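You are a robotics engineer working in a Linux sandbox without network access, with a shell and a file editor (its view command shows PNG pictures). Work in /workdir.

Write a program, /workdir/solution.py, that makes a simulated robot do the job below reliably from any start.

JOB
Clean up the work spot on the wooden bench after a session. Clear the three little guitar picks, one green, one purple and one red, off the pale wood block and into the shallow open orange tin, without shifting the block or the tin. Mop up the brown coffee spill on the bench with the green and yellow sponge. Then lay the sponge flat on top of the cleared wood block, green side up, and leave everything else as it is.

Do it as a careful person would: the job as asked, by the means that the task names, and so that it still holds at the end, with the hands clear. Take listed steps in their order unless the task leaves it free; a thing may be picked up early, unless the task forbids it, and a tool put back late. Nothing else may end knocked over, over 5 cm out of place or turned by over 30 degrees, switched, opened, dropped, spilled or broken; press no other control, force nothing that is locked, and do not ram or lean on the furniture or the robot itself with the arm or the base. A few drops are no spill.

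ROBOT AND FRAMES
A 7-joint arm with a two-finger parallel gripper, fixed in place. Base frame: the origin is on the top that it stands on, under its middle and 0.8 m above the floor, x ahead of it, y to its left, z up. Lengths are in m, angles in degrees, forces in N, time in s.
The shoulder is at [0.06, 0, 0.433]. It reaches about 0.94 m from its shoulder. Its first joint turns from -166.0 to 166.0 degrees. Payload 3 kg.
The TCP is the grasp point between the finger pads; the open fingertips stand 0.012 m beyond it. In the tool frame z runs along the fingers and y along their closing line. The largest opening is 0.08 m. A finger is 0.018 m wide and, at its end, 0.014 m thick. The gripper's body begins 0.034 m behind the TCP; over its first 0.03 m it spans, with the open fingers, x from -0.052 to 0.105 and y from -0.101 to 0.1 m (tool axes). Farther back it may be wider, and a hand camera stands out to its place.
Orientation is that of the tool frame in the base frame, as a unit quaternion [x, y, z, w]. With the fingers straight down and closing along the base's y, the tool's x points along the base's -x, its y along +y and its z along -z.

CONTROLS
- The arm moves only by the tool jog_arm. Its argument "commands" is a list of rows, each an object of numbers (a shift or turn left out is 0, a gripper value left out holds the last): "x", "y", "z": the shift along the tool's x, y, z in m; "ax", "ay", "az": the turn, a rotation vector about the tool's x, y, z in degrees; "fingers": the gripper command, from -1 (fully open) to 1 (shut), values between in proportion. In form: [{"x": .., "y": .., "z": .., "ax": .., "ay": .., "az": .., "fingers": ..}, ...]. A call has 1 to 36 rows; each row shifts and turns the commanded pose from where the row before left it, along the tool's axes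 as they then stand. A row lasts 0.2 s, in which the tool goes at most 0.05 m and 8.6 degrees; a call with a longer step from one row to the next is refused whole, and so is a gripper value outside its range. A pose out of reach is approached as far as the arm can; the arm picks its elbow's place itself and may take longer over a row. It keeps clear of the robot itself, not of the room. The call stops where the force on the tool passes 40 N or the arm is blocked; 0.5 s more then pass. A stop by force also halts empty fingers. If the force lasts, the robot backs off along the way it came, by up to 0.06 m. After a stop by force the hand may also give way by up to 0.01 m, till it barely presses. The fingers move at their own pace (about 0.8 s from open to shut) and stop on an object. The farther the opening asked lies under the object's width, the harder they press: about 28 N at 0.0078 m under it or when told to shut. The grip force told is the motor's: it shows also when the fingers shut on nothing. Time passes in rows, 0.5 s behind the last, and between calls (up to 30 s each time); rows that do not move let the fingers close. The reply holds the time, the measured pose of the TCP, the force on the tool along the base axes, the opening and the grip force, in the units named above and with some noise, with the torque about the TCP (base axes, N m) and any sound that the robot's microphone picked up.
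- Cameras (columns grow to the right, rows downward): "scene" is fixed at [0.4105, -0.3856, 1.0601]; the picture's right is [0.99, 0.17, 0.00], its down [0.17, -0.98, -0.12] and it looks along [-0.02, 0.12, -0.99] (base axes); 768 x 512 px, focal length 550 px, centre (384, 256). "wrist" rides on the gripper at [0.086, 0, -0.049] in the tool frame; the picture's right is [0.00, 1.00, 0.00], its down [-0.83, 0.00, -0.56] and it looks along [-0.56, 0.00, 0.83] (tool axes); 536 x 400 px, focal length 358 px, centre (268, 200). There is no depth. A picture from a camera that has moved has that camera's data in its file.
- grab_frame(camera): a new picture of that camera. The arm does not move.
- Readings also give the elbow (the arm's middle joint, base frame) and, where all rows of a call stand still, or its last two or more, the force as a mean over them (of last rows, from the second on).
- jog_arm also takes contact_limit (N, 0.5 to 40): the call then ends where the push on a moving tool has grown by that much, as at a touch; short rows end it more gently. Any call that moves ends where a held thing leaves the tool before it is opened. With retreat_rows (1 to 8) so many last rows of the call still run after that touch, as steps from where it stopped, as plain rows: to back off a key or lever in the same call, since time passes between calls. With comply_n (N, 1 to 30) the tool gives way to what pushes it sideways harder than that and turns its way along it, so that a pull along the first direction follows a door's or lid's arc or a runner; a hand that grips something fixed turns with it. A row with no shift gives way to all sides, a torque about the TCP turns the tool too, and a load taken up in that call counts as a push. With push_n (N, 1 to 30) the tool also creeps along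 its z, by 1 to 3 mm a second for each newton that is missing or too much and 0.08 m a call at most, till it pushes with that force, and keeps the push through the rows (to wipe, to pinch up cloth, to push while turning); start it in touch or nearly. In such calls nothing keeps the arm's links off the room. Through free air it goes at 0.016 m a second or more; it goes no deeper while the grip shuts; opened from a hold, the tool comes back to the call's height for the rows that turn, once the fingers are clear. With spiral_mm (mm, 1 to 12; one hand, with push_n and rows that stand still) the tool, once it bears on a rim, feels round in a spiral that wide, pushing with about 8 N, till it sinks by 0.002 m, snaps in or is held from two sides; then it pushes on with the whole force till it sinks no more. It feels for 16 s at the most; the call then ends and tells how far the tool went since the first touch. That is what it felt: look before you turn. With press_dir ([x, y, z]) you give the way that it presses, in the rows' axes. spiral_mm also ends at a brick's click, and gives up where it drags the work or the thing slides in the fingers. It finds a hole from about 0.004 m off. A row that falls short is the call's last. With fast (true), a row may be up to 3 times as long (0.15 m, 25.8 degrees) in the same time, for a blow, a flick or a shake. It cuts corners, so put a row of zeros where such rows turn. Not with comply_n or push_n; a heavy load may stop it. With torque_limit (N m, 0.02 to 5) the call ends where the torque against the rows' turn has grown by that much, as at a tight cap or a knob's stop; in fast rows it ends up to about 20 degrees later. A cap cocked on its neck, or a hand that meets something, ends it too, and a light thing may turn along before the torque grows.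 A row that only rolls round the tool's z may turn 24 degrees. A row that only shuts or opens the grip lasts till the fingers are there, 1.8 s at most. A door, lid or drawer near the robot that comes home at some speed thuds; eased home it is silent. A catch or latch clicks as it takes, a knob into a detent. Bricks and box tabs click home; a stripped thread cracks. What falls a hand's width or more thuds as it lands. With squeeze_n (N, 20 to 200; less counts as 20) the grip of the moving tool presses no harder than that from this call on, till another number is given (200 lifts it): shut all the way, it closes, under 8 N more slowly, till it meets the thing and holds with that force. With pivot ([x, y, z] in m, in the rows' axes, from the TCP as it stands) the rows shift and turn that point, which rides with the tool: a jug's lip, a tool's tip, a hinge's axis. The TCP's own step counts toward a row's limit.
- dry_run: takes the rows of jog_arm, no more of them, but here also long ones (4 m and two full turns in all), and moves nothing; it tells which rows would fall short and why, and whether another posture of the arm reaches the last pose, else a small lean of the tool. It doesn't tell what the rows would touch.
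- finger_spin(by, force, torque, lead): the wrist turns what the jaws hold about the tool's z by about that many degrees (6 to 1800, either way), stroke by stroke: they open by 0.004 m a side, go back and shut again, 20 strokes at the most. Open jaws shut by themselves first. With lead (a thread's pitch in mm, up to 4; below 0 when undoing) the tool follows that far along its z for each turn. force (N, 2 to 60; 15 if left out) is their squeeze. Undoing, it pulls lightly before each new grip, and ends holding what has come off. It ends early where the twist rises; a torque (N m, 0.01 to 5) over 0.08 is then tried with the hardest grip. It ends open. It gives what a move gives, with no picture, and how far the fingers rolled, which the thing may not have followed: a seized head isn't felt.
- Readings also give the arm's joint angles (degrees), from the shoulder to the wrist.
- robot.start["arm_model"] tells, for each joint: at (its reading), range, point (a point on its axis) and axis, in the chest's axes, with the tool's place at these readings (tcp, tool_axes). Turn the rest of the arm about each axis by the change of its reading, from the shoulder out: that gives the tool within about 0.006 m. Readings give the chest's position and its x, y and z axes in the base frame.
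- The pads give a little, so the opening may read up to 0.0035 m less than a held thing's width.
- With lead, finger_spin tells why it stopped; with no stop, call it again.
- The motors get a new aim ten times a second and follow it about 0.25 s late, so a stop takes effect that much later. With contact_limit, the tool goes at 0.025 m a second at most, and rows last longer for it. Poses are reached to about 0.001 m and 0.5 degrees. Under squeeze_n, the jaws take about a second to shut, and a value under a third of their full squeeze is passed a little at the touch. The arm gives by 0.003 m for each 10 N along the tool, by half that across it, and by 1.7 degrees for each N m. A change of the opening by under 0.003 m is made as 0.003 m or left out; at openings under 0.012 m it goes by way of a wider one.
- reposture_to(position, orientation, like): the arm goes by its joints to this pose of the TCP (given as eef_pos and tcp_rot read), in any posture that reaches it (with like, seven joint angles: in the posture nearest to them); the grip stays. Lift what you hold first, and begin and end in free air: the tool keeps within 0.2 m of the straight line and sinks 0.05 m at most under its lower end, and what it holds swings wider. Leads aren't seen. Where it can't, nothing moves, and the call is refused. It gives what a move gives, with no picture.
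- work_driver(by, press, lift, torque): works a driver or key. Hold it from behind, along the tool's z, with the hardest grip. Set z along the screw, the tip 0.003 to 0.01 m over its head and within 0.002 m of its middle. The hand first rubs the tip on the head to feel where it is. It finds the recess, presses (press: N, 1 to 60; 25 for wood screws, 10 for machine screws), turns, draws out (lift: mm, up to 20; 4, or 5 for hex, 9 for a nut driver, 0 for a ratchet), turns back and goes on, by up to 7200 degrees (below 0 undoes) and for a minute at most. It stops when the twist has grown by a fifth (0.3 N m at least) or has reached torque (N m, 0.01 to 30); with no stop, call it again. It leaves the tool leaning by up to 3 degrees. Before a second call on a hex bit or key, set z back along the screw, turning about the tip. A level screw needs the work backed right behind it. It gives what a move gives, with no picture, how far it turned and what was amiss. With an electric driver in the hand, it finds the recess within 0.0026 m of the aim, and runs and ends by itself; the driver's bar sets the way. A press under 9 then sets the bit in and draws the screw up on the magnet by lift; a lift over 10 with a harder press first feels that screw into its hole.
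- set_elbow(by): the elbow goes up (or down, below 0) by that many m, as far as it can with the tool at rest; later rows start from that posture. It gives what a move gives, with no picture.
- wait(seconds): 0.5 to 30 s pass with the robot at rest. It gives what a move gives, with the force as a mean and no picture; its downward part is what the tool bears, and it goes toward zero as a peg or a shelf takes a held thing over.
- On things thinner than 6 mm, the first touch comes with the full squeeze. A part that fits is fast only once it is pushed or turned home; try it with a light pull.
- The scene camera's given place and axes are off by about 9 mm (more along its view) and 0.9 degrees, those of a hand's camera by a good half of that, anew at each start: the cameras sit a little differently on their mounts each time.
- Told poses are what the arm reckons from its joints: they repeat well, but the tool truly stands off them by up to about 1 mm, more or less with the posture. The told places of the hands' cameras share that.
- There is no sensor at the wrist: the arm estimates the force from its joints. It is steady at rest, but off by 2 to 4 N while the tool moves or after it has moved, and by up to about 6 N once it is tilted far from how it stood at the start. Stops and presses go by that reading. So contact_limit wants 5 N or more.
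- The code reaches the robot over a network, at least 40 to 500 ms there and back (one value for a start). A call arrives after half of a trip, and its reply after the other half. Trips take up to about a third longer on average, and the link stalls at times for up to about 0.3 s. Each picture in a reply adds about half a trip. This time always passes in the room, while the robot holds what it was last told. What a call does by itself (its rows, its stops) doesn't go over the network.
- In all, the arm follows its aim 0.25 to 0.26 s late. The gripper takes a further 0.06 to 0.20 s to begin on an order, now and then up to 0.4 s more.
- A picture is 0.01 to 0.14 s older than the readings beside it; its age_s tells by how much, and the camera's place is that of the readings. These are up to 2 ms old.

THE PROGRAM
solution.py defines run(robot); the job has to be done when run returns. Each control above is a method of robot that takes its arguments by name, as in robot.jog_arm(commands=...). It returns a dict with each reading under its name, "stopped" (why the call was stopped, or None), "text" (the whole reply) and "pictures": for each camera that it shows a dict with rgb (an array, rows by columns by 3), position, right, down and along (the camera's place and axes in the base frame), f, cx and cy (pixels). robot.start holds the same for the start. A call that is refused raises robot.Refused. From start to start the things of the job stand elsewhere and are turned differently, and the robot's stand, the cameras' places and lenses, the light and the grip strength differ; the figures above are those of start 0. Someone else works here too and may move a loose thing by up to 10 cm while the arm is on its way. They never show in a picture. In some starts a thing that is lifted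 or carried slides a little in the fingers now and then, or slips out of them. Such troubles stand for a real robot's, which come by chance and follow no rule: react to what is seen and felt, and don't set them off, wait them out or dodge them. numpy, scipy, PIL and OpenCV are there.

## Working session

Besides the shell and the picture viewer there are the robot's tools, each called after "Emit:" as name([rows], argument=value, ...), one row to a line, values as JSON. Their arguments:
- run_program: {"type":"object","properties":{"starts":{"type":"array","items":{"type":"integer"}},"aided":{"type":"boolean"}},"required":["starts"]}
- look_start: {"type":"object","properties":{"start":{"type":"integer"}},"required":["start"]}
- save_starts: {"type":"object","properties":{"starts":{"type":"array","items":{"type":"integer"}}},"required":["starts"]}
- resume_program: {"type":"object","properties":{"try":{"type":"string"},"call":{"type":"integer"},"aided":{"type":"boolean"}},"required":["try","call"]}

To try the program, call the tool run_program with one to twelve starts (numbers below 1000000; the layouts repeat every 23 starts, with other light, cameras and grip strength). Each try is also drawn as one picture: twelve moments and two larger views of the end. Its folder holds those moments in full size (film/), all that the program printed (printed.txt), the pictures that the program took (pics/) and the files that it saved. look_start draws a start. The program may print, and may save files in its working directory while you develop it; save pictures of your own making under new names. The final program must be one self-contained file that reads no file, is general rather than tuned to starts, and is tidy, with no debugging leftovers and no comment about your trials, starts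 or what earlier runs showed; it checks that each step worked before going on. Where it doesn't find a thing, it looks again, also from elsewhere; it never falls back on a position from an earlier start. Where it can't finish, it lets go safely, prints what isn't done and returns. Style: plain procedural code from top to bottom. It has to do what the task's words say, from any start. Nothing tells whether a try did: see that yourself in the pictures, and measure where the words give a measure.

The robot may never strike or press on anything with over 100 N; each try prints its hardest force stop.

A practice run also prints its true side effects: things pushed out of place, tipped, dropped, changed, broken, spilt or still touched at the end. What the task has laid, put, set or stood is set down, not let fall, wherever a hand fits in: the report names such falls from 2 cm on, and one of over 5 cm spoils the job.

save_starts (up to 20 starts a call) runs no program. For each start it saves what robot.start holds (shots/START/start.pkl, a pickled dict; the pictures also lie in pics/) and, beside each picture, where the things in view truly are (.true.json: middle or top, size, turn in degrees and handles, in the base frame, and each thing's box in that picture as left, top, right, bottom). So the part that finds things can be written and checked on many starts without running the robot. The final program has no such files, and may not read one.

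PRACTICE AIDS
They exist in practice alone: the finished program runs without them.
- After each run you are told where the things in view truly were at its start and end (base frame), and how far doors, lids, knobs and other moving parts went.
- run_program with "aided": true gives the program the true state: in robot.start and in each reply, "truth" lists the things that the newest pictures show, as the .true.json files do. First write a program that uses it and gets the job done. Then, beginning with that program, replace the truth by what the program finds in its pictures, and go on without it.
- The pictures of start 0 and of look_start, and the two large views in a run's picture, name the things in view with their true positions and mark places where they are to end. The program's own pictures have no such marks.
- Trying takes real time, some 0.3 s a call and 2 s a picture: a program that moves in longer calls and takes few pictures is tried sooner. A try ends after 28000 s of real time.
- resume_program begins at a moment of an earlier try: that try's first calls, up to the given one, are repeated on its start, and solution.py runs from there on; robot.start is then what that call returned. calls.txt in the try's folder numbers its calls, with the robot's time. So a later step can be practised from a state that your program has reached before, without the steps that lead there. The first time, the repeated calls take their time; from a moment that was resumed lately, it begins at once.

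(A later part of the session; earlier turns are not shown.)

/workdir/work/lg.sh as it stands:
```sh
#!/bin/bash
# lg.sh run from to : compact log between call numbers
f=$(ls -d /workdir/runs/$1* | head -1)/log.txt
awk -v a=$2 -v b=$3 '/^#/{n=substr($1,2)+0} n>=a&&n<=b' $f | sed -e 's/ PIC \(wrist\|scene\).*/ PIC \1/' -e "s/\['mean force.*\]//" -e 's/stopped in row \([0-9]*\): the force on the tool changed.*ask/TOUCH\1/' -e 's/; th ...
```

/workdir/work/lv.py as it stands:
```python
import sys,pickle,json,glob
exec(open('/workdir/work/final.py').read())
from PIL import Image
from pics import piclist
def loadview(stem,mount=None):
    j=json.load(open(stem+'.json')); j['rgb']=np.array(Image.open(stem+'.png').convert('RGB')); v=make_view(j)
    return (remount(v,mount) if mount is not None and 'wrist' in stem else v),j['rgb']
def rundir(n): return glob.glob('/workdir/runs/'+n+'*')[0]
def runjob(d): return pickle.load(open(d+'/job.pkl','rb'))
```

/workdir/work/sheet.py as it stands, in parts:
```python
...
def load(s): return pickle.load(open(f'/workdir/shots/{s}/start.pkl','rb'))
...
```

Emit:
run_program(starts=[200,212,213,214,215,216,217,218,219,220,221,222])

```text
start 200: the program ran to its end; ended at 343 s after 225 calls; force stops 0; side effects: none; picture: runs/040_start200/film.png
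truly, at the start (base frame, m): guitar pick middle [0.386, -0.205, 0.046], turned -45.0 degrees; orange pick tin middle [0.366, -0.088, 0.01], turned -36.0 degrees; guitar pick middle [0.422, -0.24, 0.046], turned -45.0 degrees; guitar pick middle [0.439, -0.269, 0.046], turned 35.0 degrees; sponge middle [0.51, -0.623, 0.016]; wood block middle [0.423, -0.239, 0.023], turned -45.0 degrees; egg shaker middle [0.571, -0.359, 0.02], turned -15.0 degrees; metronome tempo weight middle [0.709, -0.349, 0.14], slid to 0.04 (shut 0.0, open 0.075); metronome release switch middle [0.691, -0.367, 0.036], turned to -7.0 degrees (shut -7.0, open 7.0); metronome pendulum middle [0.713, -0.345, 0.047], turned to -0.0 degrees (shut -32.0, open 32.0); backup drive erase key middle [0.578, -0.108, 0.053], slid to -0.0 (shut 0.0, open 0.002); metronome middle [0.736, -0.322, 0.11], turned -45.0 degrees; backup drive copy key middle [0.528, -0.059, 0.053], slid to -0.0 (shut 0.0, open 0.002); rechargeable cell middle [0.277, -0.05, 0.006], turned -45.0 degrees
truly, at the end (base frame, m): guitar pick middle [0.373, -0.106, 0.006], turned 18.0 degrees; orange pick tin middle [0.366, -0.088, 0.01], turned -36.0 degrees; guitar pick middle [0.35, -0.087, 0.005], turned 32.0 degrees; guitar pick middle [0.38, -0.085, 0.005], turned 77.0 degrees; sponge middle [0.427, -0.239, 0.061]; wood block middle [0.425, -0.239, 0.023], turned -45.0 degrees; backup drive copy key middle [0.528, -0.059, 0.053], slid to -0.0 (shut 0.0, open 0.002); backup drive erase key middle [0.578, -0.108, 0.053], slid to -0.0 (shut 0.0, open 0.002); egg shaker middle [0.571, -0.359, 0.02], turned -15.0 degrees; backup drive middle [0.594, -0.042, 0.025], turned -45.0 degrees; metronome tempo weight middle [0.709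, -0.349, 0.14], slid to 0.04 (shut 0.0, open 0.075); metronome release switch middle [0.691, -0.367, 0.036], turned to -7.0 degrees (shut -7.0, open 7.0); metronome pendulum middle [0.713, -0.345, 0.047], turned to -0.0 degrees (shut -32.0, open 32.0); metronome middle [0.736, -0.322, 0.11], turned -45.0 degrees; rechargeable cell middle [0.2, 0.027, 0.006], turned -45.0 degrees; mug middle [0.453, 0.184, 0.048], turned -5.0 degrees
truly, parts that move: metronome tempo weight slides from 0 (shut) to 75 (open) mm: 40 at the start, 40 to 40 on the way, 40 at the end; metronome release switch turns from -7 (shut) to 7 (open) degrees: -7 at the start, -7 to -7 on the way, -7 at the end; metronome pendulum turns from -32 (shut) to 32 (open) degrees: -0 at the start, -0 to -0 on the way, -0 at the end; backup drive erase key slides from 0 (shut) to 2 (open) mm: -0 at the start, -0 to -0 on the way, -0 at the end; backup drive copy key slides from 0 (shut) to 2 (open) mm: -0 at the start, -0 to -0 on the way, -0 at the end; cell tester test key slides from 0 (shut) to 2 (open) mm: -0 at the start, -0 to -0 on the way, -0 at the end; cell charger refresh key slides from 0 (shut) to 2 (open) mm: -0 at the start, -0 to -0 on the way, -0 at the end
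All done.
t 343.2 cpu 33

start 212: the program ran to its end; ended at 416 s after 288 calls; force stops 0; side effects: none; picture: runs/040_start212/film.png
truly, at the start (base frame, m): guitar pick middle [0.298, 0.495, 0.046], turned -21.0 degrees; orange pick tin middle [0.21, 0.18, 0.01], turned -149.0 degrees; guitar pick middle [0.326, 0.507, 0.046], turned 45.0 degrees; guitar pick middle [0.361, 0.542, 0.046], turned 45.0 degrees; sponge middle [0.413, 0.39, 0.016]; wood block middle [0.325, 0.508, 0.023], turned 45.0 degrees; rechargeable cell middle [0.135, 0.362, 0.006], turned 45.0 degrees; egg shaker middle [0.445, 0.657, 0.02], turned 75.0 degrees; rechargeable cell middle [0.11, 0.337, 0.006], turned 45.0 degrees; backup drive copy key middle [0.13, 0.599, 0.053], slid to -0.0 (shut 0.0, open 0.002); backup drive erase key middle [0.179, 0.648, 0.053], slid to -0.0 (shut 0.0, open 0.002); rechargeable cell middle [0.085, 0.311, 0.006], turned 45.0 degrees; metronome tempo weight middle [0.435, 0.794, 0.14], slid to 0.04 (shut 0.0, open 0.075); rechargeable cell middle [0.059, 0.286, 0.006], turned 45.0 degrees
truly, at the end (base frame, m): guitar pick middle [0.226, 0.178, 0.005], turned -38.0 degrees; orange pick tin middle [0.21, 0.18, 0.01], turned -149.0 degrees; guitar pick middle [0.213, 0.188, 0.006], turned 98.0 degrees; guitar pick middle [0.202, 0.178, 0.007], turned -112.0 degrees; sponge middle [0.323, 0.507, 0.061]; wood block middle [0.325, 0.508, 0.023], turned 45.0 degrees; backup drive erase key middle [0.179, 0.648, 0.053], slid to -0.0 (shut 0.0, open 0.002); backup drive copy key middle [0.13, 0.599, 0.053], slid to -0.0 (shut 0.0, open 0.002); egg shaker middle [0.445, 0.657, 0.02], turned 75.0 degrees; rechargeable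 cell middle [0.135, 0.362, 0.006], turned 45.0 degrees; backup drive middle [0.113, 0.665, 0.025], turned 45.0 degrees; rechargeable cell middle [0.11, 0.337, 0.006], turned 45.0 degrees; metronome tempo weight middle [0.435, 0.794, 0.14], slid to 0.04 (shut 0.0, open 0.075); rechargeable cell middle [0.085, 0.311, 0.006], turned 45.0 degrees; metronome release switch middle [0.452, 0.777, 0.036], turned to -7.0 degrees (shut -7.0, open 7.0); metronome pendulum middle [0.431, 0.798, 0.047], turned to -0.0 degrees (shut -32.0, open 32.0)
truly, parts that move: backup drive copy key slides from 0 (shut) to 2 (open) mm: -0 at the start, -0 to -0 on the way, -0 at the end; backup drive erase key slides from 0 (shut) to 2 (open) mm: -0 at the start, -0 to -0 on the way, -0 at the end; metronome tempo weight slides from 0 (shut) to 75 (open) mm: 40 at the start, 40 to 40 on the way, 40 at the end; metronome release switch turns from -7 (shut) to 7 (open) degrees: -7 at the start, -7 to -7 on the way, -7 at the end; metronome pendulum turns from -32 (shut) to 32 (open) degrees: -0 at the start, -0 to -0 on the way, -0 at the end; cell tester test key slides from 0 (shut) to 2 (open) mm: -0 at the start, -0 to -0 on the way, -0 at the end
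All done.
t 416.3 cpu 40

start 213: the program ran to its end; ended at 270 s after 194 calls; force stops 0; side effects: none; picture: runs/040_start213/film.png
truly, at the start (base frame, m): guitar pick middle [0.466, 0.12, 0.046], turned 58.0 degrees; orange pick tin middle [0.366, 0.17, 0.01], turned 0.0 degrees; guitar pick middle [0.526, 0.128, 0.046], turned 0.0 degrees; guitar pick middle [0.59, 0.131, 0.046], turned -164.0 degrees; sponge middle [0.505, -0.103, 0.016]; wood block middle [0.526, 0.13, 0.023], turned 0.0 degrees
truly, at the end (base frame, m): sponge middle [0.526, 0.129, 0.061]; wood block middle [0.527, 0.131, 0.023], turned 0.0 degrees; backup drive erase key middle [0.485, 0.332, 0.053], slid to -0.0 (shut 0.0, open 0.002); backup drive copy key middle [0.415, 0.332, 0.053], slid to -0.0 (shut 0.0, open 0.002); egg shaker middle [0.716, 0.15, 0.02], turned 30.0 degrees; backup drive middle [0.45, 0.39, 0.025], turned 0.0 degrees; metronome release switch middle [0.806, 0.229, 0.036], turned to -7.0 degrees (shut -7.0, open 7.0); metronome pendulum middle [0.806, 0.26, 0.047], turned to -0.0 degrees (shut -32.0, open 32.0); metronome middle [0.806, 0.293, 0.11], turned 0.0 degrees
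truly, parts that move: backup drive erase key slides from 0 (shut) to 2 (open) mm: -0 at the start, -0 to -0 on the way, -0 at the end; backup drive copy key slides from 0 (shut) to 2 (open) mm: -0 at the start, -0 to -0 on the way, -0 at the end; metronome release switch turns from -7 (shut) to 7 (open) degrees: -7 at the start, -7 to -7 on the way, -7 at the end; cell charger refresh key slides from 0 (shut) to 2 (open) mm: -0 at the start, -0 to -0 on the way, -0 at the end; cell tester test key slides from 0 (shut) to 2 (open) mm: -0 at the start, -0 to -0 on the way, -0 at the end; metronome pendulum turns from -32 (shut) to 32 (open) degrees: -0 at the start, -0 to -0 on the way, -0 at the end
All done.
t 269.8 cpu 30

start 214: the program ran to its end; ended at 251 s after 174 calls; force stops 0; side effects: none; picture: runs/040_start214/film.png
truly, at the start (base frame, m): guitar pick middle [0.65, 0.079, 0.046], turned 0.0 degrees; orange pick tin middle [0.66, 0.195, 0.01], turned -56.0 degrees; guitar pick middle [0.7, 0.079, 0.046], turned 0.0 degrees; guitar pick middle [0.75, 0.079, 0.046], turned 0.0 degrees; sponge middle [0.889, -0.027, 0.016]; wood block middle [0.7, 0.081, 0.023], turned 0.0 degrees
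truly, at the end (base frame, m): guitar pick middle [0.656, 0.171, 0.006], turned 8.0 degrees; orange pick tin middle [0.66, 0.195, 0.01], turned -56.0 degrees; guitar pick middle [0.658, 0.203, 0.006], turned -19.0 degrees; guitar pick middle [0.657, 0.181, 0.005], turned 11.0 degrees; sponge middle [0.7, 0.082, 0.061]; wood block middle [0.699, 0.081, 0.023], turned 0.0 degrees; egg shaker middle [0.89, 0.101, 0.02], turned 30.0 degrees; rechargeable cell middle [0.463, 0.111, 0.006], turned 0.0 degrees; rechargeable cell middle [0.427, 0.111, 0.006], turned 0.0 degrees; metronome tempo weight middle [0.98, 0.206, 0.14], slid to 0.04 (shut 0.0, open 0.075); rechargeable cell middle [0.391, 0.111, 0.006], turned 0.0 degrees; backup drive middle [0.75, 0.39, 0.025], turned 0.0 degrees; metronome release switch middle [0.98, 0.18, 0.036], turned to -7.0 degrees (shut -7.0, open 7.0); metronome pendulum middle [0.98, 0.211, 0.047], turned to -0.0 degrees (shut -32.0, open 32.0); rechargeable cell middle [0.355, 0.111, 0.006], turned 0.0 degrees; metronome middle [0.98, 0.244, 0.11], turned 0.0 degrees
truly, parts that move: backup drive copy key slides from 0 (shut) to 2 (open) mm: -0 at the start, -0 to -0 on the way, -0 at the end; backup drive erase key slides from 0 (shut) to 2 (open) mm: -0 at the start, -0 to -0 on the way, -0 at the end; metronome tempo weight slides from 0 (shut) to 75 (open) mm: 40 at the start, 40 to 40 on the way, 40 at the end; metronome release switch turns from -7 (shut) to 7 (open) degrees: -7 at the start, -7 to -7 on the way, -7 at the end; metronome pendulum turns from -32 (shut) to 32 (open) degrees: -0 at the start, -0 to -0 on the way, -0 at the end
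All done.
t 251.4 cpu 36

start 215: the program ran to its end; ended at 319 s after 187 calls; force stops 0; side effects: none; picture: runs/040_start215/film.png
truly, at the start (base frame, m): guitar pick middle [0.526, 0.078, 0.046], turned 0.0 degrees; orange pick tin middle [0.544, 0.181, 0.01], turned 0.0 degrees; guitar pick middle [0.576, 0.078, 0.046], turned 0.0 degrees; guitar pick middle [0.636, 0.093, 0.046], turned 145.0 degrees; sponge middle [0.54, -0.085, 0.016]; wood block middle [0.576, 0.08, 0.023], turned 0.0 degrees; mug middle [0.24, 0.4, 0.048], turned 40.0 degrees; backup drive copy key middle [0.465, 0.282, 0.053], slid to -0.0 (shut 0.0, open 0.002); cell tester test key middle [0.154, 0.134, 0.031], slid to -0.0 (shut 0.0, open 0.002); cell tester middle [0.136, 0.15, 0.014], turned 0.0 degrees; rechargeable cell middle [0.267, 0.11, 0.006], turned 0.0 degrees; rechargeable cell middle [0.231, 0.11, 0.006], turned 0.0 degrees; rechargeable cell middle [0.303, 0.11, 0.006], turned 0.0 degrees; rechargeable cell middle [0.339, 0.11, 0.006], turned 0.0 degrees; backup drive middle [0.5, 0.34, 0.025], turned 0.0 degrees; backup drive erase key middle [0.535, 0.282, 0.053], slid to -0.0 (shut 0.0, open 0.002)
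truly, at the end (base frame, m): guitar pick middle [0.549, 0.162, 0.006], turned 21.0 degrees; orange pick tin middle [0.544, 0.181, 0.01], turned -1.0 degrees; guitar pick middle [0.543, 0.16, 0.005], turned -21.0 degrees; guitar pick middle [0.541, 0.191, 0.005], turned -143.0 degrees; sponge middle [0.576, 0.08, 0.061]; wood block middle [0.575, 0.08, 0.023], turned 0.0 degrees; backup drive erase key middle [0.535, 0.282, 0.053], slid to -0.0 (shut 0.0, open 0.002); backup drive copy key middle [0.465, 0.282, 0.053], slid to -0.0 (shut 0.0, open 0.002); egg shaker middle [0.766, 0.1, 0.02], turned 30.0 degrees; rechargeable cell middle [0.303, 0.11, 0.006], turned 0.0 degrees; backup drive middle [0.5, 0.34, 0.025], turned 0.0 degrees; metronome tempo weight middle [0.856, 0.205, 0.14], slid to 0.04 (shut 0.0, open 0.075); rechargeable cell middle [0.267, 0.11, 0.006], turned 0.0 degrees; metronome release switch middle [0.856, 0.179, 0.036], turned to -7.0 degrees (shut -7.0, open 7.0); metronome pendulum middle [0.856, 0.21, 0.047], turned to -0.0 degrees (shut -32.0, open 32.0); metronome middle [0.856, 0.243, 0.11], turned 0.0 degrees
truly, parts that move: backup drive copy key slides from 0 (shut) to 2 (open) mm: -0 at the start, -0 to -0 on the way, -0 at the end; cell tester test key slides from 0 (shut) to 2 (open) mm: -0 at the start, -0 to -0 on the way, -0 at the end; backup drive erase key slides from 0 (shut) to 2 (open) mm: -0 at the start, -0 to -0 on the way, -0 at the end; metronome tempo weight slides from 0 (shut) to 75 (open) mm: 40 at the start, 40 to 40 on the way, 40 at the end; metronome release switch turns from -7 (shut) to 7 (open) degrees: -7 at the start, -7 to -7 on the way, -7 at the end; metronome pendulum turns from -32 (shut) to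 32 (open) degrees: -0 at the start, -0 to -0 on the way, -0 at the end
All done.
t 318.5 cpu 32

start 216: the program ran to its end; ended at 287 s after 208 calls; force stops 0; side effects: none; picture: runs/040_start216/film.png
truly, at the start (base frame, m): guitar pick middle [0.534, 0.092, 0.046], turned 9.0 degrees; orange pick tin middle [0.346, 0.241, 0.01], turned -50.0 degrees; guitar pick middle [0.558, 0.078, 0.046], turned 0.0 degrees; guitar pick middle [0.494, 0.069, 0.046], turned 44.0 degrees; sponge middle [0.688, -0.139, 0.016]; wood block middle [0.558, 0.08, 0.023], turned 0.0 degrees; rechargeable cell middle [0.321, 0.111, 0.006], turned 0.0 degrees; rechargeable cell middle [0.285, 0.111, 0.006], turned 0.0 degrees; rechargeable cell middle [0.249, 0.111, 0.006], turned 0.0 degrees; backup drive copy key middle [0.465, 0.282, 0.053], slid to -0.0 (shut 0.0, open 0.002); egg shaker middle [0.748, 0.1, 0.02], turned 30.0 degrees; backup drive erase key middle [0.535, 0.282, 0.053], slid to -0.0 (shut 0.0, open 0.002); rechargeable cell middle [0.213, 0.111, 0.006], turned 0.0 degrees
truly, at the end (base frame, m): guitar pick middle [0.348, 0.248, 0.005], turned -117.0 degrees; orange pick tin middle [0.346, 0.241, 0.01], turned -50.0 degrees; guitar pick middle [0.336, 0.248, 0.006], turned 77.0 degrees; guitar pick middle [0.328, 0.223, 0.005], turned 106.0 degrees; sponge middle [0.557, 0.081, 0.061]; wood block middle [0.56, 0.081, 0.023], turned 0.0 degrees; backup drive erase key middle [0.535, 0.282, 0.053], slid to -0.0 (shut 0.0, open 0.002); backup drive copy key middle [0.465, 0.282, 0.053], slid to -0.0 (shut 0.0, open 0.002); egg shaker middle [0.748, 0.1, 0.02], turned 30.0 degrees; rechargeable cell middle [0.321, 0.111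, 0.006], turned 0.0 degrees; backup drive middle [0.5, 0.34, 0.025], turned 0.0 degrees; rechargeable cell middle [0.285, 0.111, 0.006], turned 0.0 degrees; metronome tempo weight middle [0.838, 0.205, 0.14], slid to 0.04 (shut 0.0, open 0.075); rechargeable cell middle [0.249, 0.111, 0.006], turned 0.0 degrees; metronome release switch middle [0.838, 0.179, 0.036], turned to -7.0 degrees (shut -7.0, open 7.0); metronome pendulum middle [0.838, 0.21, 0.047], turned to -0.0 degrees (shut -32.0, open 32.0)
truly, parts that move: backup drive copy key slides from 0 (shut) to 2 (open) mm: -0 at the start, -0 to -0 on the way, -0 at the end; backup drive erase key slides from 0 (shut) to 2 (open) mm: -0 at the start, -0 to -0 on the way, -0 at the end; metronome tempo weight slides from 0 (shut) to 75 (open) mm: 40 at the start, 40 to 40 on the way, 40 at the end; cell tester test key slides from 0 (shut) to 2 (open) mm: -0 at the start, -0 to -0 on the way, -0 at the end; metronome release switch turns from -7 (shut) to 7 (open) degrees: -7 at the start, -7 to -7 on the way, -7 at the end; metronome pendulum turns from -32 (shut) to 32 (open) degrees: -0 at the start, -0 to -0 on the way, -0 at the end; cell charger refresh key slides from 0 (shut) to 2 (open) mm: -0 at the start, -0 to -0 on the way, -0 at the end
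All done.
t 286.5 cpu 30

start 217: the program ran to its end; ended at 323 s after 217 calls; force stops 0; side effects: none; picture: runs/040_start217/film.png
truly, at the start (base frame, m): guitar pick middle [0.375, 0.12, 0.046], turned -135.0 degrees; orange pick tin middle [0.402, 0.304, 0.01], turned -51.0 degrees; guitar pick middle [0.34, 0.085, 0.046], turned -135.0 degrees; guitar pick middle [0.314, 0.079, 0.046], turned 167.0 degrees; sponge middle [0.222, 0.197, 0.016]; wood block middle [0.341, 0.083, 0.023], turned -135.0 degrees
truly, at the end (base frame, m): guitar pick middle [0.406, 0.311, 0.005], turned -117.0 degrees; orange pick tin middle [0.401, 0.304, 0.01], turned -51.0 degrees; guitar pick middle [0.38, 0.284, 0.005], turned 109.0 degrees; guitar pick middle [0.407, 0.292, 0.006], turned -163.0 degrees; sponge middle [0.342, 0.084, 0.061]; wood block middle [0.34, 0.083, 0.023], turned -135.0 degrees; backup drive copy key middle [0.436, -0.033, 0.053], slid to -0.0 (shut 0.0, open 0.002); backup drive erase key middle [0.387, -0.083, 0.053], slid to -0.0 (shut 0.0, open 0.002); rechargeable cell middle [0.53, 0.229, 0.006], turned -135.0 degrees; egg shaker middle [0.221, -0.065, 0.02], turned -105.0 degrees; backup drive middle [0.453, -0.099, 0.025], turned -135.0 degrees; rechargeable cell middle [0.555, 0.255, 0.006], turned -135.0 degrees; rechargeable cell middle [0.581, 0.28, 0.006], turned -135.0 degrees; mug middle [0.679, 0.042, 0.048], turned -95.0 degrees; rechargeable cell middle [0.606, 0.306, 0.006], turned -135.0 degrees; metronome middle [0.258, -0.229, 0.11], turned -135.0 degrees
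truly, parts that move: backup drive copy key slides from 0 (shut) to 2 (open) mm: -0 at the start, -0 to -0 on the way, -0 at the end; backup drive erase key slides from 0 (shut) to 2 (open) mm: -0 at the start, -0 to -0 on the way, -0 at the end; metronome release switch turns from -7 (shut) to 7 (open) degrees: -7 at the start, -7 to -7 on the way, -7 at the end; cell tester test key slides from 0 (shut) to 2 (open) mm: -0 at the start, -0 to -0 on the way, -0 at the end; cell charger refresh key slides from 0 (shut) to 2 (open) mm: -0 at the start, -0 to -0 on the way, -0 at the end
All done.
t 322.9 cpu 36

start 218: the program ran to its end; ended at 288 s after 202 calls; force stops 0; side effects: none; picture: runs/040_start218/film.png
truly, at the start (base frame, m): guitar pick middle [0.136, 0.351, 0.046], turned -9.0 degrees; orange pick tin middle [0.245, 0.286, 0.01], turned 175.0 degrees; guitar pick middle [0.184, 0.382, 0.046], turned 45.0 degrees; guitar pick middle [0.223, 0.396, 0.046], turned 131.0 degrees; sponge middle [0.442, 0.49, 0.016]; wood block middle [0.183, 0.383, 0.023], turned 45.0 degrees
truly, at the end (base frame, m): guitar pick middle [0.241, 0.265, 0.005], turned -28.0 degrees; orange pick tin middle [0.245, 0.286, 0.01], turned 175.0 degrees; guitar pick middle [0.233, 0.293, 0.005], turned 62.0 degrees; guitar pick middle [0.261, 0.295, 0.005], turned 122.0 degrees; sponge middle [0.179, 0.385, 0.061]; wood block middle [0.181, 0.384, 0.023], turned 46.0 degrees; backup drive copy key middle [0.094, 0.493, 0.053], slid to -0.0 (shut 0.0, open 0.002); backup drive erase key middle [0.144, 0.542, 0.053], slid to -0.0 (shut 0.0, open 0.002); backup drive middle [0.078, 0.559, 0.025], turned 45.0 degrees; egg shaker middle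 [0.303, 0.532, 0.02], turned 75.0 degrees; rechargeable cell middle [-0.007, 0.237, 0.006], turned 45.0 degrees; mug middle [-0.148, 0.417, 0.048], turned 85.0 degrees; metronome release switch middle [0.31, 0.651, 0.036], turned to -7.0 degrees (shut -7.0, open 7.0); metronome pendulum middle [0.289, 0.673, 0.047], turned to -0.0 degrees (shut -32.0, open 32.0); metronome middle [0.266, 0.696, 0.11], turned 45.0 degrees; cell charger refresh key middle [-0.216, 0.231, 0.033], slid to -0.0 (shut 0.0, open 0.002)
truly, parts that move: backup drive copy key slides from 0 (shut) to 2 (open) mm: -0 at the start, -0 to -0 on the way, -0 at the end; backup drive erase key slides from 0 (shut) to 2 (open) mm: -0 at the start, -0 to -0 on the way, -0 at the end; cell charger refresh key slides from 0 (shut) to 2 (open) mm: -0 at the start, -0 to -0 on the way, -0 at the end; metronome release switch turns from -7 (shut) to 7 (open) degrees: -7 at the start, -7 to -7 on the way, -7 at the end; metronome pendulum turns from -32 (shut) to 32 (open) degrees: -0 at the start, -0 to -0 on the way, -0 at the end
All done.
t 287.8 cpu 32

start 219: the program ran to its end; ended at 322 s after 183 calls; force stops 0; side effects: none; picture: runs/040_start219/film.png
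truly, at the start (base frame, m): guitar pick middle [0.217, -0.374, 0.046], turned 43.0 degrees; orange pick tin middle [0.399, -0.45, 0.01], turned 128.0 degrees; guitar pick middle [0.177, -0.358, 0.046], turned 135.0 degrees; guitar pick middle [0.135, -0.334, 0.046], turned -52.0 degrees; sponge middle [0.244, -0.127, 0.016]; wood block middle [0.175, -0.359, 0.023], turned 135.0 degrees; rechargeable cell middle [0.321, -0.548, 0.006], turned 135.0 degrees; rechargeable cell middle [0.347, -0.574, 0.006], turned 135.0 degrees; rechargeable cell middle [0.372, -0.599, 0.006], turned 135.0 degrees; backup drive copy key middle [-0.033, -0.436, 0.053], slid to -0.0 (shut 0.0, open 0.002); rechargeable cell middle [0.398, -0.625, 0.006], turned 135.0 degrees; egg shaker middle [0.027, -0.239, 0.02], turned 165.0 degrees; backup drive erase key middle [-0.083, -0.387, 0.053], slid to -0.0 (shut 0.0, open 0.002); cell charger refresh key middle [0.229, -0.747, 0.033], slid to -0.0 (shut 0.0, open 0.002); cell tester test key middle [0.435, -0.695, 0.032], slid to -0.0 (shut 0.0, open 0.002); metronome tempo weight middle [-0.111, -0.249, 0.14], slid to 0.04 (shut 0.0, open 0.075)
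truly, at the end (base frame, m): guitar pick middle [0.419, -0.456, 0.006], turned 76.0 degrees; orange pick tin middle [0.399, -0.45, 0.01], turned 128.0 degrees; guitar pick middle [0.381, -0.467, 0.005], turned -30.0 degrees; guitar pick middle [0.403, -0.444, 0.005], turned 32.0 degrees; sponge middle [0.177, -0.359, 0.061]; wood block middle [0.175, -0.359, 0.023], turned 135.0 degrees; egg shaker middle [0.027, -0.239, 0.02], turned 165.0 degrees; metronome tempo weight middle [-0.111, -0.249, 0.14], slid to 0.04 (shut 0.0, open 0.075); metronome release switch middle [-0.093, -0.231, 0.036], turned to -7.0 degrees (shut -7.0, open 7.0); metronome pendulum middle [-0.115, -0.253, 0.047], turned to -0.0 degrees (shut -32.0, open 32.0); rechargeable cell middle [0.321, -0.548, 0.006], turned 135.0 degrees; metronome middle [-0.138, -0.276, 0.11], turned 135.0 degrees; rechargeable cell middle [0.347, -0.574, 0.006], turned 135.0 degrees; rechargeable cell middle [0.372, -0.599, 0.006], turned 135.0 degrees; mug middle [0.042, -0.679, 0.048], turned 175.0 degrees; metronome winding key middle [-0.203, -0.238, 0.04], turned to 0.0 degrees (shut 0.0, open 360.0)
truly, parts that move: backup drive copy key slides from 0 (shut) to 2 (open) mm: -0 at the start, -0 to -0 on the way, -0 at the end; backup drive erase key slides from 0 (shut) to 2 (open) mm: -0 at the start, -0 to -0 on the way, -0 at the end; cell charger refresh key slides from 0 (shut) to 2 (open) mm: -0 at the start, -0 to -0 on the way, -0 at the end; cell tester test key slides from 0 (shut) to 2 (open) mm: -0 at the start, -0 to -0 on the way, -0 at the end; metronome tempo weight slides from 0 (shut) to 75 (open) mm: 40 at the start, 40 to 40 on the way, 40 at the end; metronome release switch turns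 from -7 (shut) to 7 (open) degrees: -7 at the start, -7 to -7 on the way, -7 at the end; metronome pendulum turns from -32 (shut) to 32 (open) degrees: -0 at the start, -0 to -0 on the way, -0 at the end; lead tester test key slides from 0 (shut) to 2 (open) mm: -0 at the start, -0 to -0 on the way, -0 at the end
All done.
t 321.9 cpu 31

start 220: the program ran to its end; ended at 278 s after 197 calls; force stops 0; side effects: pick was dropped, not set down; picture: runs/040_start220/film.png
truly, at the start (base frame, m): guitar pick middle [0.39, 0.128, 0.046], turned 0.0 degrees; orange pick tin middle [0.286, 0.252, 0.01], turned -179.0 degrees; guitar pick middle [0.44, 0.128, 0.046], turned 0.0 degrees; guitar pick middle [0.49, 0.115, 0.046], turned -91.0 degrees; sponge middle [0.546, -0.077, 0.016]; wood block middle [0.44, 0.13, 0.023], turned 0.0 degrees; backup drive copy key middle [0.415, 0.332, 0.053], slid to -0.0 (shut 0.0, open 0.002); backup drive erase key middle [0.485, 0.332, 0.053], slid to -0.0 (shut 0.0, open 0.002); backup drive middle [0.45, 0.39, 0.025], turned 0.0 degrees; rechargeable cell middle [0.203, 0.16, 0.006], turned 0.0 degrees; rechargeable cell middle [0.167, 0.16, 0.006], turned 0.0 degrees; rechargeable cell middle [0.131, 0.16, 0.006], turned 0.0 degrees; metronome tempo weight middle [0.72, 0.255, 0.14], slid to 0.04 (shut 0.0, open 0.075); backup drive cord middle [0.492, 0.573, 0.034]; egg shaker middle [0.63, 0.15, 0.02], turned 30.0 degrees; metronome middle [0.72, 0.293, 0.11], turned 0.0 degrees
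truly, at the end (base frame, m): sponge middle [0.442, 0.13, 0.061]; wood block middle [0.442, 0.131, 0.023], turned 0.0 degrees; backup drive copy key middle [0.415, 0.332, 0.053], slid to -0.0 (shut 0.0, open 0.002); backup drive erase key middle [0.485, 0.332, 0.053], slid to -0.0 (shut 0.0, open 0.002); egg shaker middle [0.63, 0.15, 0.02], turned 30.0 degrees; backup drive middle [0.45, 0.39, 0.025], turned 0.0 degrees; metronome tempo weight middle [0.72, 0.255, 0.14], slid to 0.04 (shut 0.0, open 0.075); metronome release switch middle [0.72, 0.229, 0.036], turned to -7.0 degrees (shut -7.0, open 7.0); metronome pendulum middle [0.72, 0.26, 0.047], turned to -0.0 degrees (shut -32.0, open 32.0); metronome middle [0.72, 0.293, 0.11], turned 0.0 degrees; mug middle [0.19, 0.45, 0.048], turned 40.0 degrees
truly, parts that move: backup drive copy key slides from 0 (shut) to 2 (open) mm: -0 at the start, -0 to -0 on the way, -0 at the end; backup drive erase key slides from 0 (shut) to 2 (open) mm: -0 at the start, -0 to -0 on the way, -0 at the end; metronome tempo weight slides from 0 (shut) to 75 (open) mm: 40 at the start, 40 to 40 on the way, 40 at the end; metronome release switch turns from -7 (shut) to 7 (open) degrees: -7 at the start, -7 to -7 on the way, -7 at the end; metronome pendulum turns from -32 (shut) to 32 (open) degrees: -0 at the start, -0 to -0 on the way, -0 at the end; cell charger refresh key slides from 0 (shut) to 2 (open) mm: -0 at the start, -0 to -0 on the way, -0 at the end
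All done.
t 277.7 cpu 32

start 221: the program ran to its end; ended at 298 s after 196 calls; force stops 0; side effects: none; picture: runs/040_start221/film.png
truly, at the start (base frame, m): guitar pick middle [0.533, 0.145, 0.046], turned 171.0 degrees; orange pick tin middle [0.433, -0.013, 0.01], turned 35.0 degrees; guitar pick middle [0.502, 0.128, 0.046], turned 0.0 degrees; guitar pick middle [0.568, 0.123, 0.046], turned 64.0 degrees; sponge middle [0.803, 0.022, 0.016]; wood block middle [0.502, 0.13, 0.023], turned 0.0 degrees; egg shaker middle [0.692, 0.15, 0.02], turned 30.0 degrees; backup drive erase key middle [0.485, 0.332, 0.053], slid to -0.0 (shut 0.0, open 0.002); backup drive copy key middle [0.415, 0.332, 0.053], slid to -0.0 (shut 0.0, open 0.002); metronome tempo weight middle [0.782, 0.255, 0.14], slid to 0.04 (shut 0.0, open 0.075); backup drive middle [0.45, 0.39, 0.025], turned 0.0 degrees
truly, at the end (base frame, m): guitar pick middle [0.422, -0.026, 0.005], turned 143.0 degrees; orange pick tin middle [0.433, -0.013, 0.01], turned 35.0 degrees; guitar pick middle [0.443, -0.009, 0.005], turned -33.0 degrees; guitar pick middle [0.423, 0.007, 0.005], turned 58.0 degrees; sponge middle [0.503, 0.132, 0.061]; wood block middle [0.502, 0.13, 0.023], turned 0.0 degrees; backup drive erase key middle [0.485, 0.332, 0.053], slid to -0.0 (shut 0.0, open 0.002); backup drive copy key middle [0.415, 0.332, 0.053], slid to -0.0 (shut 0.0, open 0.002); egg shaker middle [0.692, 0.15, 0.02], turned 30.0 degrees; rechargeable cell middle [0.265, 0.161, 0.006], turned 0.0 degrees; backup drive middle [0.45, 0.39, 0.025], turned 0.0 degrees; metronome tempo weight middle [0.782, 0.255, 0.14], slid to 0.04 (shut 0.0, open 0.075); metronome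 release switch middle [0.782, 0.229, 0.036], turned to -7.0 degrees (shut -7.0, open 7.0); metronome pendulum middle [0.782, 0.26, 0.047], turned to -0.0 degrees (shut -32.0, open 32.0); metronome middle [0.782, 0.293, 0.11], turned 0.0 degrees; metronome winding key middle [0.855, 0.312, 0.04], turned to 0.0 degrees (shut 0.0, open 360.0)
truly, parts that move: backup drive erase key slides from 0 (shut) to 2 (open) mm: -0 at the start, -0 to -0 on the way, -0 at the end; backup drive copy key slides from 0 (shut) to 2 (open) mm: -0 at the start, -0 to -0 on the way, -0 at the end; metronome tempo weight slides from 0 (shut) to 75 (open) mm: 40 at the start, 40 to 40 on the way, 40 at the end; metronome release switch turns from -7 (shut) to 7 (open) degrees: -7 at the start, -7 to -7 on the way, -7 at the end; metronome pendulum turns from -32 (shut) to 32 (open) degrees: -0 at the start, -0 to -0 on the way, -0 at the end; metronome winding key turns from 0 (shut) to 360 (open) degrees: 0 at the start, 0 to 0 on the way, 0 at the end
All done.
t 297.8 cpu 30

start 222: the program ran to its end; ended at 298 s after 206 calls; force stops 0; side effects: none; picture: runs/040_start222/film.png
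truly, at the start (base frame, m): guitar pick middle [0.668, 0.203, 0.046], turned -104.0 degrees; orange pick tin middle [0.433, 0.098, 0.01], turned 153.0 degrees; guitar pick middle [0.7, 0.191, 0.046], turned 0.0 degrees; guitar pick middle [0.762, 0.197, 0.046], turned 51.0 degrees; sponge middle [0.862, 0.058, 0.016]; wood block middle [0.7, 0.193, 0.023], turned 0.0 degrees
truly, at the end (base frame, m): sponge middle [0.697, 0.192, 0.061]; wood block middle [0.7, 0.194, 0.023], turned 0.0 degrees; backup drive copy key middle [0.715, 0.332, 0.053], slid to -0.0 (shut 0.0, open 0.002); backup drive erase key middle [0.785, 0.332, 0.053], slid to -0.0 (shut 0.0, open 0.002); backup drive middle [0.75, 0.39, 0.025], turned 0.0 degrees; egg shaker middle [0.89, 0.213, 0.02], turned 30.0 degrees; metronome tempo weight middle [0.98, 0.318, 0.14], slid to 0.04 (shut 0.0, open 0.075); mug middle [0.49, 0.45, 0.048], turned 40.0 degrees; metronome release switch middle [0.98, 0.292, 0.036], turned to -7.0 degrees (shut -7.0, open 7.0); metronome pendulum middle [0.98, 0.323, 0.047], turned to -0.0 degrees (shut -32.0, open 32.0); metronome middle [0.98, 0.356, 0.11], turned 0.0 degrees; backup drive cord middle [0.792, 0.573, 0.034]
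truly, parts that move: backup drive copy key slides from 0 (shut) to 2 (open) mm: -0 at the start, -0 to -0 on the way, -0 at the end; cell tester test key slides from 0 (shut) to 2 (open) mm: -0 at the start, -0 to -0 on the way, -0 at the end; backup drive erase key slides from 0 (shut) to 2 (open) mm: -0 at the start, -0 to -0 on the way, -0 at the end; cell charger refresh key slides from 0 (shut) to 2 (open) mm: -0 at the start, -0 to -0 on the way, -0 at the end; metronome tempo weight slides from 0 (shut) to 75 (open) mm: 40 at the start, 40 to 40 on the way, 40 at the end; metronome release switch turns from -7 (shut) to 7 (open) degrees: -7 at the start, -7 to -7 on the way, -7 at the end; metronome pendulum turns from -32 (shut) to 32 (open) degrees: -0 at the start, -0 to -0 on the way, -0 at the end
All done.
t 298.2 cpu 35
```

```bash
cd /workdir/work; python3 summ.py 040; python3 clear.py 040; grep -n "plan_release" ../runs/040_start220/log.txt; grep -n "left the tool\|thud\|TOUCH" ../runs/040_start220/log.txt | cut -c1-200
```

```text
040_start200 (11.3) h P h P h P notin@128 notin@152 nospo@158 nospo@164 nospo@165 G W c.63/.63 c.71/.71 B (8.5) D wz0.020
040_start212 (11.9) h P slip@66 <heard: thud>@66 h P h P COUNT SEARCH B (12.2) h P G W c.57/.57 c.71/.71 B (11.3) D wz0.021
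040_start213 (10.6) h P h P h P notin@132 G W c.43/.43 c.80/.80 c.94/.94 B (12.3) D wz0.019
040_start214 (10.7) h P h P h P COUNT notin@113 SHIFT G G shift@133 W c.76/.76 c.67/.67 B (12.8) D wz0.018
040_start215 (10.9) h P h P h P notin@136 G W c.82/.82 c.77/.77 B (12.6) D wz0.022
040_start216 (10.3) h P h P notin@88 h P notin@151 G W c.73/.73 c.83/.83 B (12.4) D wz0.019
040_start217 (10.9) h P h P notin@95 h P SHIFT G G W c.72/.72 c.69/.69 B (12.0) D wz0.021
040_start218 (12.9) h P h P notin@88 h P notin@138 G W c.63/.63 c.59/.59 c.88/.88 B (9.0) D wz0.021
040_start219 (13.3) h P h P h P notin@131 G W c.78/.78 c.86/.86 B (13.7) D wz0.022
040_start220 (11.3) h P slip@44 <heard: thud>@44 h P h P COUNT notin@125 nospi@125 nospi@128 nospi@129 notin@145 G W c.59/.59 c.97/.97 B (13.3) D wz0.021
040_start221 (10.7) h P h P h P G W c.32/.32 c.71/.71 c.91/.91 B (9.9) D wz0.019
040_start222 (11.6) h P h P h P notin@138 SHIFT G G W c.69/.69 c.74/.74 B (13.0) D wz0.019
040_start215 L8 backup drive 9 body #121 put_pick
112:  = plan_release  -> [0.2982,0.245,0.0183,360.8084,0.0,0.0] (0.4s)
161:  = plan_release  -> [0.2706,0.2514,0.0217,360.6296,-12.0,0.0] (0.4s)
75:#44 repo 0  t62.5 [0.3136, 0.2459, 0.2152] y-13 p0 F [0.4, -0.8, 1.1] op 0.0209 g 0.1 q [43, -5, 1, 165, -1, 20, -122] the held thing left the tool; the commanded pose is now the measured o  ['hear
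```

```bash
cd /workdir/work; ./lg.sh 040_start220 30 50 170; ./lg.sh 040_start212 52 70 170 | grep -v "^  = \(loose\|pinch\)"; cat slips.py
```

```text
#30 PIC wrist
  = see_tin  -> {xy:[0.2851,0.2527],yaw:89.99,z:0,mf:1.972}
#31 repo 0  t45.1 [0.4495,0.1127,0.2099] y-58 p-0 F [0.5,1.1,1.0] op 0.08 g 0.1 q [24,3,-8,155,2,22,-107]   
#32 2  t46.1 [0.4494,0.1123,0.1647] y-58 p-0 F [0.8,0.5,0.4] op 0.08 g 0.1 q [23,12,-6,154,6,14,-110]   
#33 PIC wrist
  = loose_picks  -> [{yaw:268.8,z:0.045,mf:0.1807,colour:red,on_wood:True,xy:[0.4918,0.1146]},{yaw:-0.09994,z:0.045,mf:0.1861,colour:purple,on_wood:True,xy:[0.4399,0.1304
>> hover_over_pick
  = pinch red [[0.494,0.1155,0.0573,335.768,0.0,0.0],0.02439,0.357] skew 23
  = pinch purple [[0.4409,0.1326,0.0573,292.9001,0.0,0.0],0.02439,0.2456] skew 23
  = pinch green [[0.3905,0.1362,0.0573,648.7635,0.0,0.0],0.02458,0.5172] skew 19
  = pinch purple [[0.4409,0.1326,0.0573,292.9001,0.0,0.0],0.02439,0.2456] skew 23
#34 repo 0  t48.9 [0.441,0.1327,0.1649] y-67 p0 F [0.8,-1.3,1.1] op 0.08 g 0.0 q [18,12,1,155,-1,14,-93]   
#35 2  t49.9 [0.4411,0.1329,0.107] y-67 p0 F [-0.2,-1.2,2.7] op 0.08 g 0.0 q [18,24,0,152,-2,5,-92]   
#36 PIC wrist
  = loose_picks  -> [{yaw:268.6,z:0.045,mf:0.1262,colour:red,on_wood:True,xy:[0.4911,0.1143]},{yaw:-0.2466,z:0.045,mf:0.1363,colour:purple,on_wood:True,xy:[0.4398,0.1297]
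  = pinch purple [[0.4408,0.1319,0.0573,292.7534,0.0,0.0],0.02439,0.1374] skew 23
  = hover_over_pick  -> {yaw:-0.2466,z:0.045,mf:0.1363,colour:purple,on_wood:True,xy:[0.4398,0.1297],pinch:[0.4408,0.1319,0.0573,292.7534,0.0,0.0],width:0.02439}
>> take_pick
#37 1  t52.0 [0.4407,0.1325,0.1067] y-67 p0 F [0.0,-0.8,0.8] op 0.0308 g 0.0 q [18,24,0,152,-2,5,-92]   
#38 3  t53.2 [0.441,0.1327,0.0648] y-67 p0 F [0.3,-0.2,0.5] op 0.0308 g 0.2 q [19,32,0,149,-3,-1,-91]   
#39 13  cont t56.0 [0.4417,0.1319,0.0572] y-67 p0 F [-0.6,0.2,2.0] op 0.0308 g 0.0 q [19,34,0,148,-3,-2,-91] TOUCH11  
#40 1  t57.1 [0.4418,0.1319,0.0574] y-67 p0 F [-0.3,0.6,2.0] op 0.0237 g 6.8 q [19,34,0,148,-3,-2,-91]   
#41 2  t58.1 [0.4408,0.1314,0.0872] y-67 p0 F [-0.1,-0.3,-0.2] op 0.0237 g 6.8 q [18,28,0,150,-3,2,-91]   
  = take_pick  -> None
>> put_pick
#42 4  t59.6 [0.4403,0.1308,0.2146] y-67 p0 F [0.7,0.4,1.5] op 0.0237 g 6.3 q [14,2,4,156,0,22,-93]   
#43 repo 0  t60.8 [0.3899,0.1908,0.2149] y-44 p0 F [0.2,-0.6,-0.1] op 0.0237 g 6.7 q [20,-1,10,160,0,21,-106]   
#44 repo 0  t62.5 [0.3136,0.2459,0.2152] y-13 p0 F [0.4,-0.8,1.1] op 0.0209 g 0.1 q [43,-5,1,165,-1,20,-122] the held thing left the tool o  ['heard: thud']
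#45 repo 0  t63.4 [0.3101,0.2474,0.2152] y-12 p-0 F [-0.2,0.3,1.7] op 0.0209 g 0.0 q [44,-5,1,165,0,20,-124]   
#46 3  t64.6 [0.3114,0.2478,0.1298] y-12 p0 F [0.3,-0.3,1.2] op 0.0209 g 0.0 q [44,15,0,162,-3,3,-121]   
#47 PIC wrist
  = see_tin  -> {xy:[0.2843,0.252],yaw:91.07,z:0,mf:2.089}
  = put_pick  -> None
#48 1  t66.1 [0.3113,0.2477,0.1299] y-12 p0 F [0.3,-0.3,1.1] op 0.0796 g 0.0 q [44,15,0,162,-3,3,-121]   
#49 3  t67.4 [0.3108,0.2479,0.2195] y-12 p0 F [0.9,-0.1,-0.4] op 0.0796 g 0.1 q [41,-6,4,165,1,21,-124]   
#50 repo 0  t68.5 [0.3648,0.2143,0.2199] y-22 p-0 F [-1.0,0.7,0.7] op 0.0796 g 0.2 q [36,-3,0,161,0,22,-123]   
#52 13  cont t79.5 [0.3549,0.5493,0.0573] y-65 p-0 F [0.9,-0.3,1.2] op 0.032 g 0.4 q [60,50,2,105,-3,26,-52] TOUCH10  
#53 1  t80.6 [0.3548,0.5493,0.0573] y-65 p-0 F [1.4,0.1,0.9] op 0.0238 g 7.7 q [60,50,2,105,-3,26,-52]   
#54 2  t81.7 [0.3552,0.549,0.0876] y-65 p-0 F [0.8,0.1,-2.3] op 0.0238 g 7.8 q [59,46,2,107,-3,28,-51]   
  = take_pick  -> None
>> put_pick
#55 4  t83.3 [0.3554,0.5496,0.2152] y-65 p0 F [1.6,-0.4,-0.5] op 0.0236 g 8.0 q [58,30,4,111,-4,39,-51]   
#56 repo 0  t84.5 [0.3565,0.5096,0.2144] y-62 p0 F [1.6,2.1,-0.3] op 0.0238 g 7.1 q [58,25,2,119,-2,36,-57]   
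#57 repo 0  t86.1 [0.3398,0.357,0.2148] y-51 p-0 F [0.7,0.9,-0.6] op 0.0238 g 7.7 q [48,8,4,146,-1,25,-77]   
#58 repo 0  t87.7 [0.2884,0.2214,0.2146] y-39 p-0 F [0.9,1.2,-1.2] op 0.0238 g 7.8 q [44,-10,1,171,1,19,-97]   
#59 3  t89.0 [0.2739,0.2066,0.1308] y-40 p0 F [0.4,1.1,0.7] op 0.0238 g 8.0 q [45,12,-2,171,-6,-3,-92]   
#60 PIC wrist
  = see_tin  -> {xy:[0.2077,0.1804],yaw:120.9,z:0,cut:True,mf:0.6242}
#61 1  t90.4 [0.2799,0.2125,0.1498] y-40 p0 F [-0.3,-0.8,-1.4] op 0.0236 g 7.6 q [42,7,0,171,-6,2,-92]   
#62 repo 0  t91.4 [0.2894,0.202,0.1505] y-40 p0 F [-1.2,-0.1,-0.1] op 0.0238 g 7.5 q [39,7,1,171,-6,2,-95]   
#63 PIC wrist
  = see_tin  -> {xy:[0.2073,0.1807],yaw:121.1,z:0,cut:True,mf:0.7222}
#64 2  t93.0 [0.299,0.2103,0.2144] y-40 p-0 F [0.6,0.6,-2.1] op 0.0236 g 7.3 q [38,-10,4,171,2,19,-101]   
#65 repo 0  t94.2 [0.2944,0.2158,0.2155] y-24 p0 F [2.7,-0.8,-1.6] op 0.0238 g 7.5 q [41,-10,2,171,1,19,-114]   
#66 repo 0  t95.5 [0.2901,0.2195,0.2147] y-12 p0 F [0.3,0.6,-1.2] op 0.0207 g 0.0 q [43,-10,1,171,0,19,-124] the held thing left the tool o  ['heard: thud']
#67 repo 0  t96.8 [0.2841,0.225,0.2149] y6 p-0 F [-0.1,-0.6,-1.0] op 0.0207 g 0.0 q [46,-10,-1,171,-1,19,-140]   
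#68 repo 0  t98.3 [0.2746,0.2348,0.2145] y36 p-0 F [0.8,-1.8,-0.3] op 0.0207 g 0.1 q [48,-10,-1,171,-1,19,-168]   
#69 1  t99.2 [0.2724,0.2333,0.1902] y35 p0 F [0.8,-1.2,2.0] op 0.0207 g 0.0 q [49,-4,-1,171,0,12,-168]   
#70 PIC wrist
  = see_tin  -> {xy:[0.2078,0.1797],yaw:120.3,z:0,mf:1.018}
  = put_pick  -> None
import re,glob
n=0
for d in sorted(glob.glob('../runs/0[0-3]*')):
    try: L=open(d+'/log.txt').read().split('\n')
    except Exception: continue
    if any('INJECT drop' in l for l in L): continue
    n+=1; held=None; k=0; out=[]
    for l in L:
        m=re.match(r'#(\d+) .* t([\d.]+) \[([-\d.]+), ([-\d.]+), ([-\d.]+)\].* op ([\d.]+) g ([-\d.]+)',l)
        if not m: continue
        t,z,op,g=float(m[2]),float(m[5]),float(m[6]),float(m[7])
        if g>2 and op>.01 and held is None: held=(t,op); k+=1
        if held and g<2:
            if op<held[1]+.003: out.append('%s#%d after %.0fs z%.2f @%s'%('SPONGE' if held[1]>.032 else 'pick',k,t-held[0],z,m[1]))
            held=None
    if out: print(d[8:],out)
print(n,'runs')
```

```bash
cd /workdir/work; cat > slips2.py <<'E'
import re,glob,pickle,numpy as np,sys
tot=0;over=0;n=0;zs=[]
for d in sorted(sum((glob.glob('../runs/%s*'%a) for a in sys.argv[1:]),[])):
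    try: L=open(d+'/log.txt').read().split('\n'); job=pickle.load(open(d+'/job.pkl','rb'))
    except Exception: continue
    if any('INJECT drop' in l for l in L) or job['tin'] is None: continue
    n+=1; held=None; k=0; tin=job['tin']; last=None
    for l in L:
        m=re.match(r'#(\d+) .* t([\d.]+) \[([-\d.]+), ([-\d.]+), ([-\d.]+)\].* op ([\d.]+) g ([-\d.]+)',l)
        if not m: continue
        t,x,y,z,op,g=map(float,m.groups()[1:])
        a=np.radians(tin['yaw']); dx,dy=x-tin['xy'][0],y-tin['xy'][1]; out=max(abs(dx*np.cos(a)+dy*np.sin(a))-.0475,abs(-dx*np.sin(a)+dy*np.cos(a))-.039)
        if held and op<.033: tot+=t-last; over+=(t-last)*(out<.005 and z>.066)
        last=t
        if g>2 and op>.01 and held is None: held=(t,op,g); k+=1
        if held and g<2:
            if op<held[1]+.003: print(d[8:],'%s#%d after %.0fs z%.2f grip %.1f, %.0f mm outside tin, call %s %s'%('SPONGE' if held[1]>.032 else 'pick',k,t-held[0],z,held[2],out*1000,m[1],l.split()[1]))
            elif op<.045: zs.append(t-held[0])
            held=None
print(n,'runs; carry s/pick %.1f; share of carry high over tin %.2f'%(np.mean(zs),over/tot))
E
python3 slips2.py 01 02 03 04
```

```text
012_start0 pick#3 after 3s z0.13 grip 9.0, -24 mm outside tin, call 63 jog_
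018_start60 pick#2 after 2s z0.09 grip 7.1, 133 mm outside tin, call 72 jog_
021_start106 pick#3 after 13s z0.02 grip 12.5, -25 mm outside tin, call 119 jog_
022_start117 pick#2 after 4s z0.13 grip 12.5, 78 mm outside tin, call 76 repo
032_start1132 pick#1 after 30s z0.08 grip 11.7, -4 mm outside tin, call 67 jog_
032_start1132 pick#2 after 5s z0.13 grip 15.0, 137 mm outside tin, call 102 repo
033_start1103 pick#1 after 1s z0.08 grip 7.8, 47 mm outside tin, call 41 jog_
034_start1081 pick#1 after 2s z0.09 grip 10.3, 179 mm outside tin, call 42 jog_
039_start1131 pick#3 after 4s z0.13 grip 10.0, 110 mm outside tin, call 117 repo
039_start206 pick#3 after 1s z0.09 grip 10.0, 58 mm outside tin, call 124 jog_
040_start212 pick#1 after 15s z0.21 grip 7.7, 52 mm outside tin, call 66 repo
040_start214 pick#3 after 2s z0.13 grip 18.0, 47 mm outside tin, call 100 jog_
040_start220 pick#1 after 5s z0.22 grip 6.8, -10 mm outside tin, call 44 repo
104 runs; carry s/pick 17.2; share of carry high over tin 0.44
```

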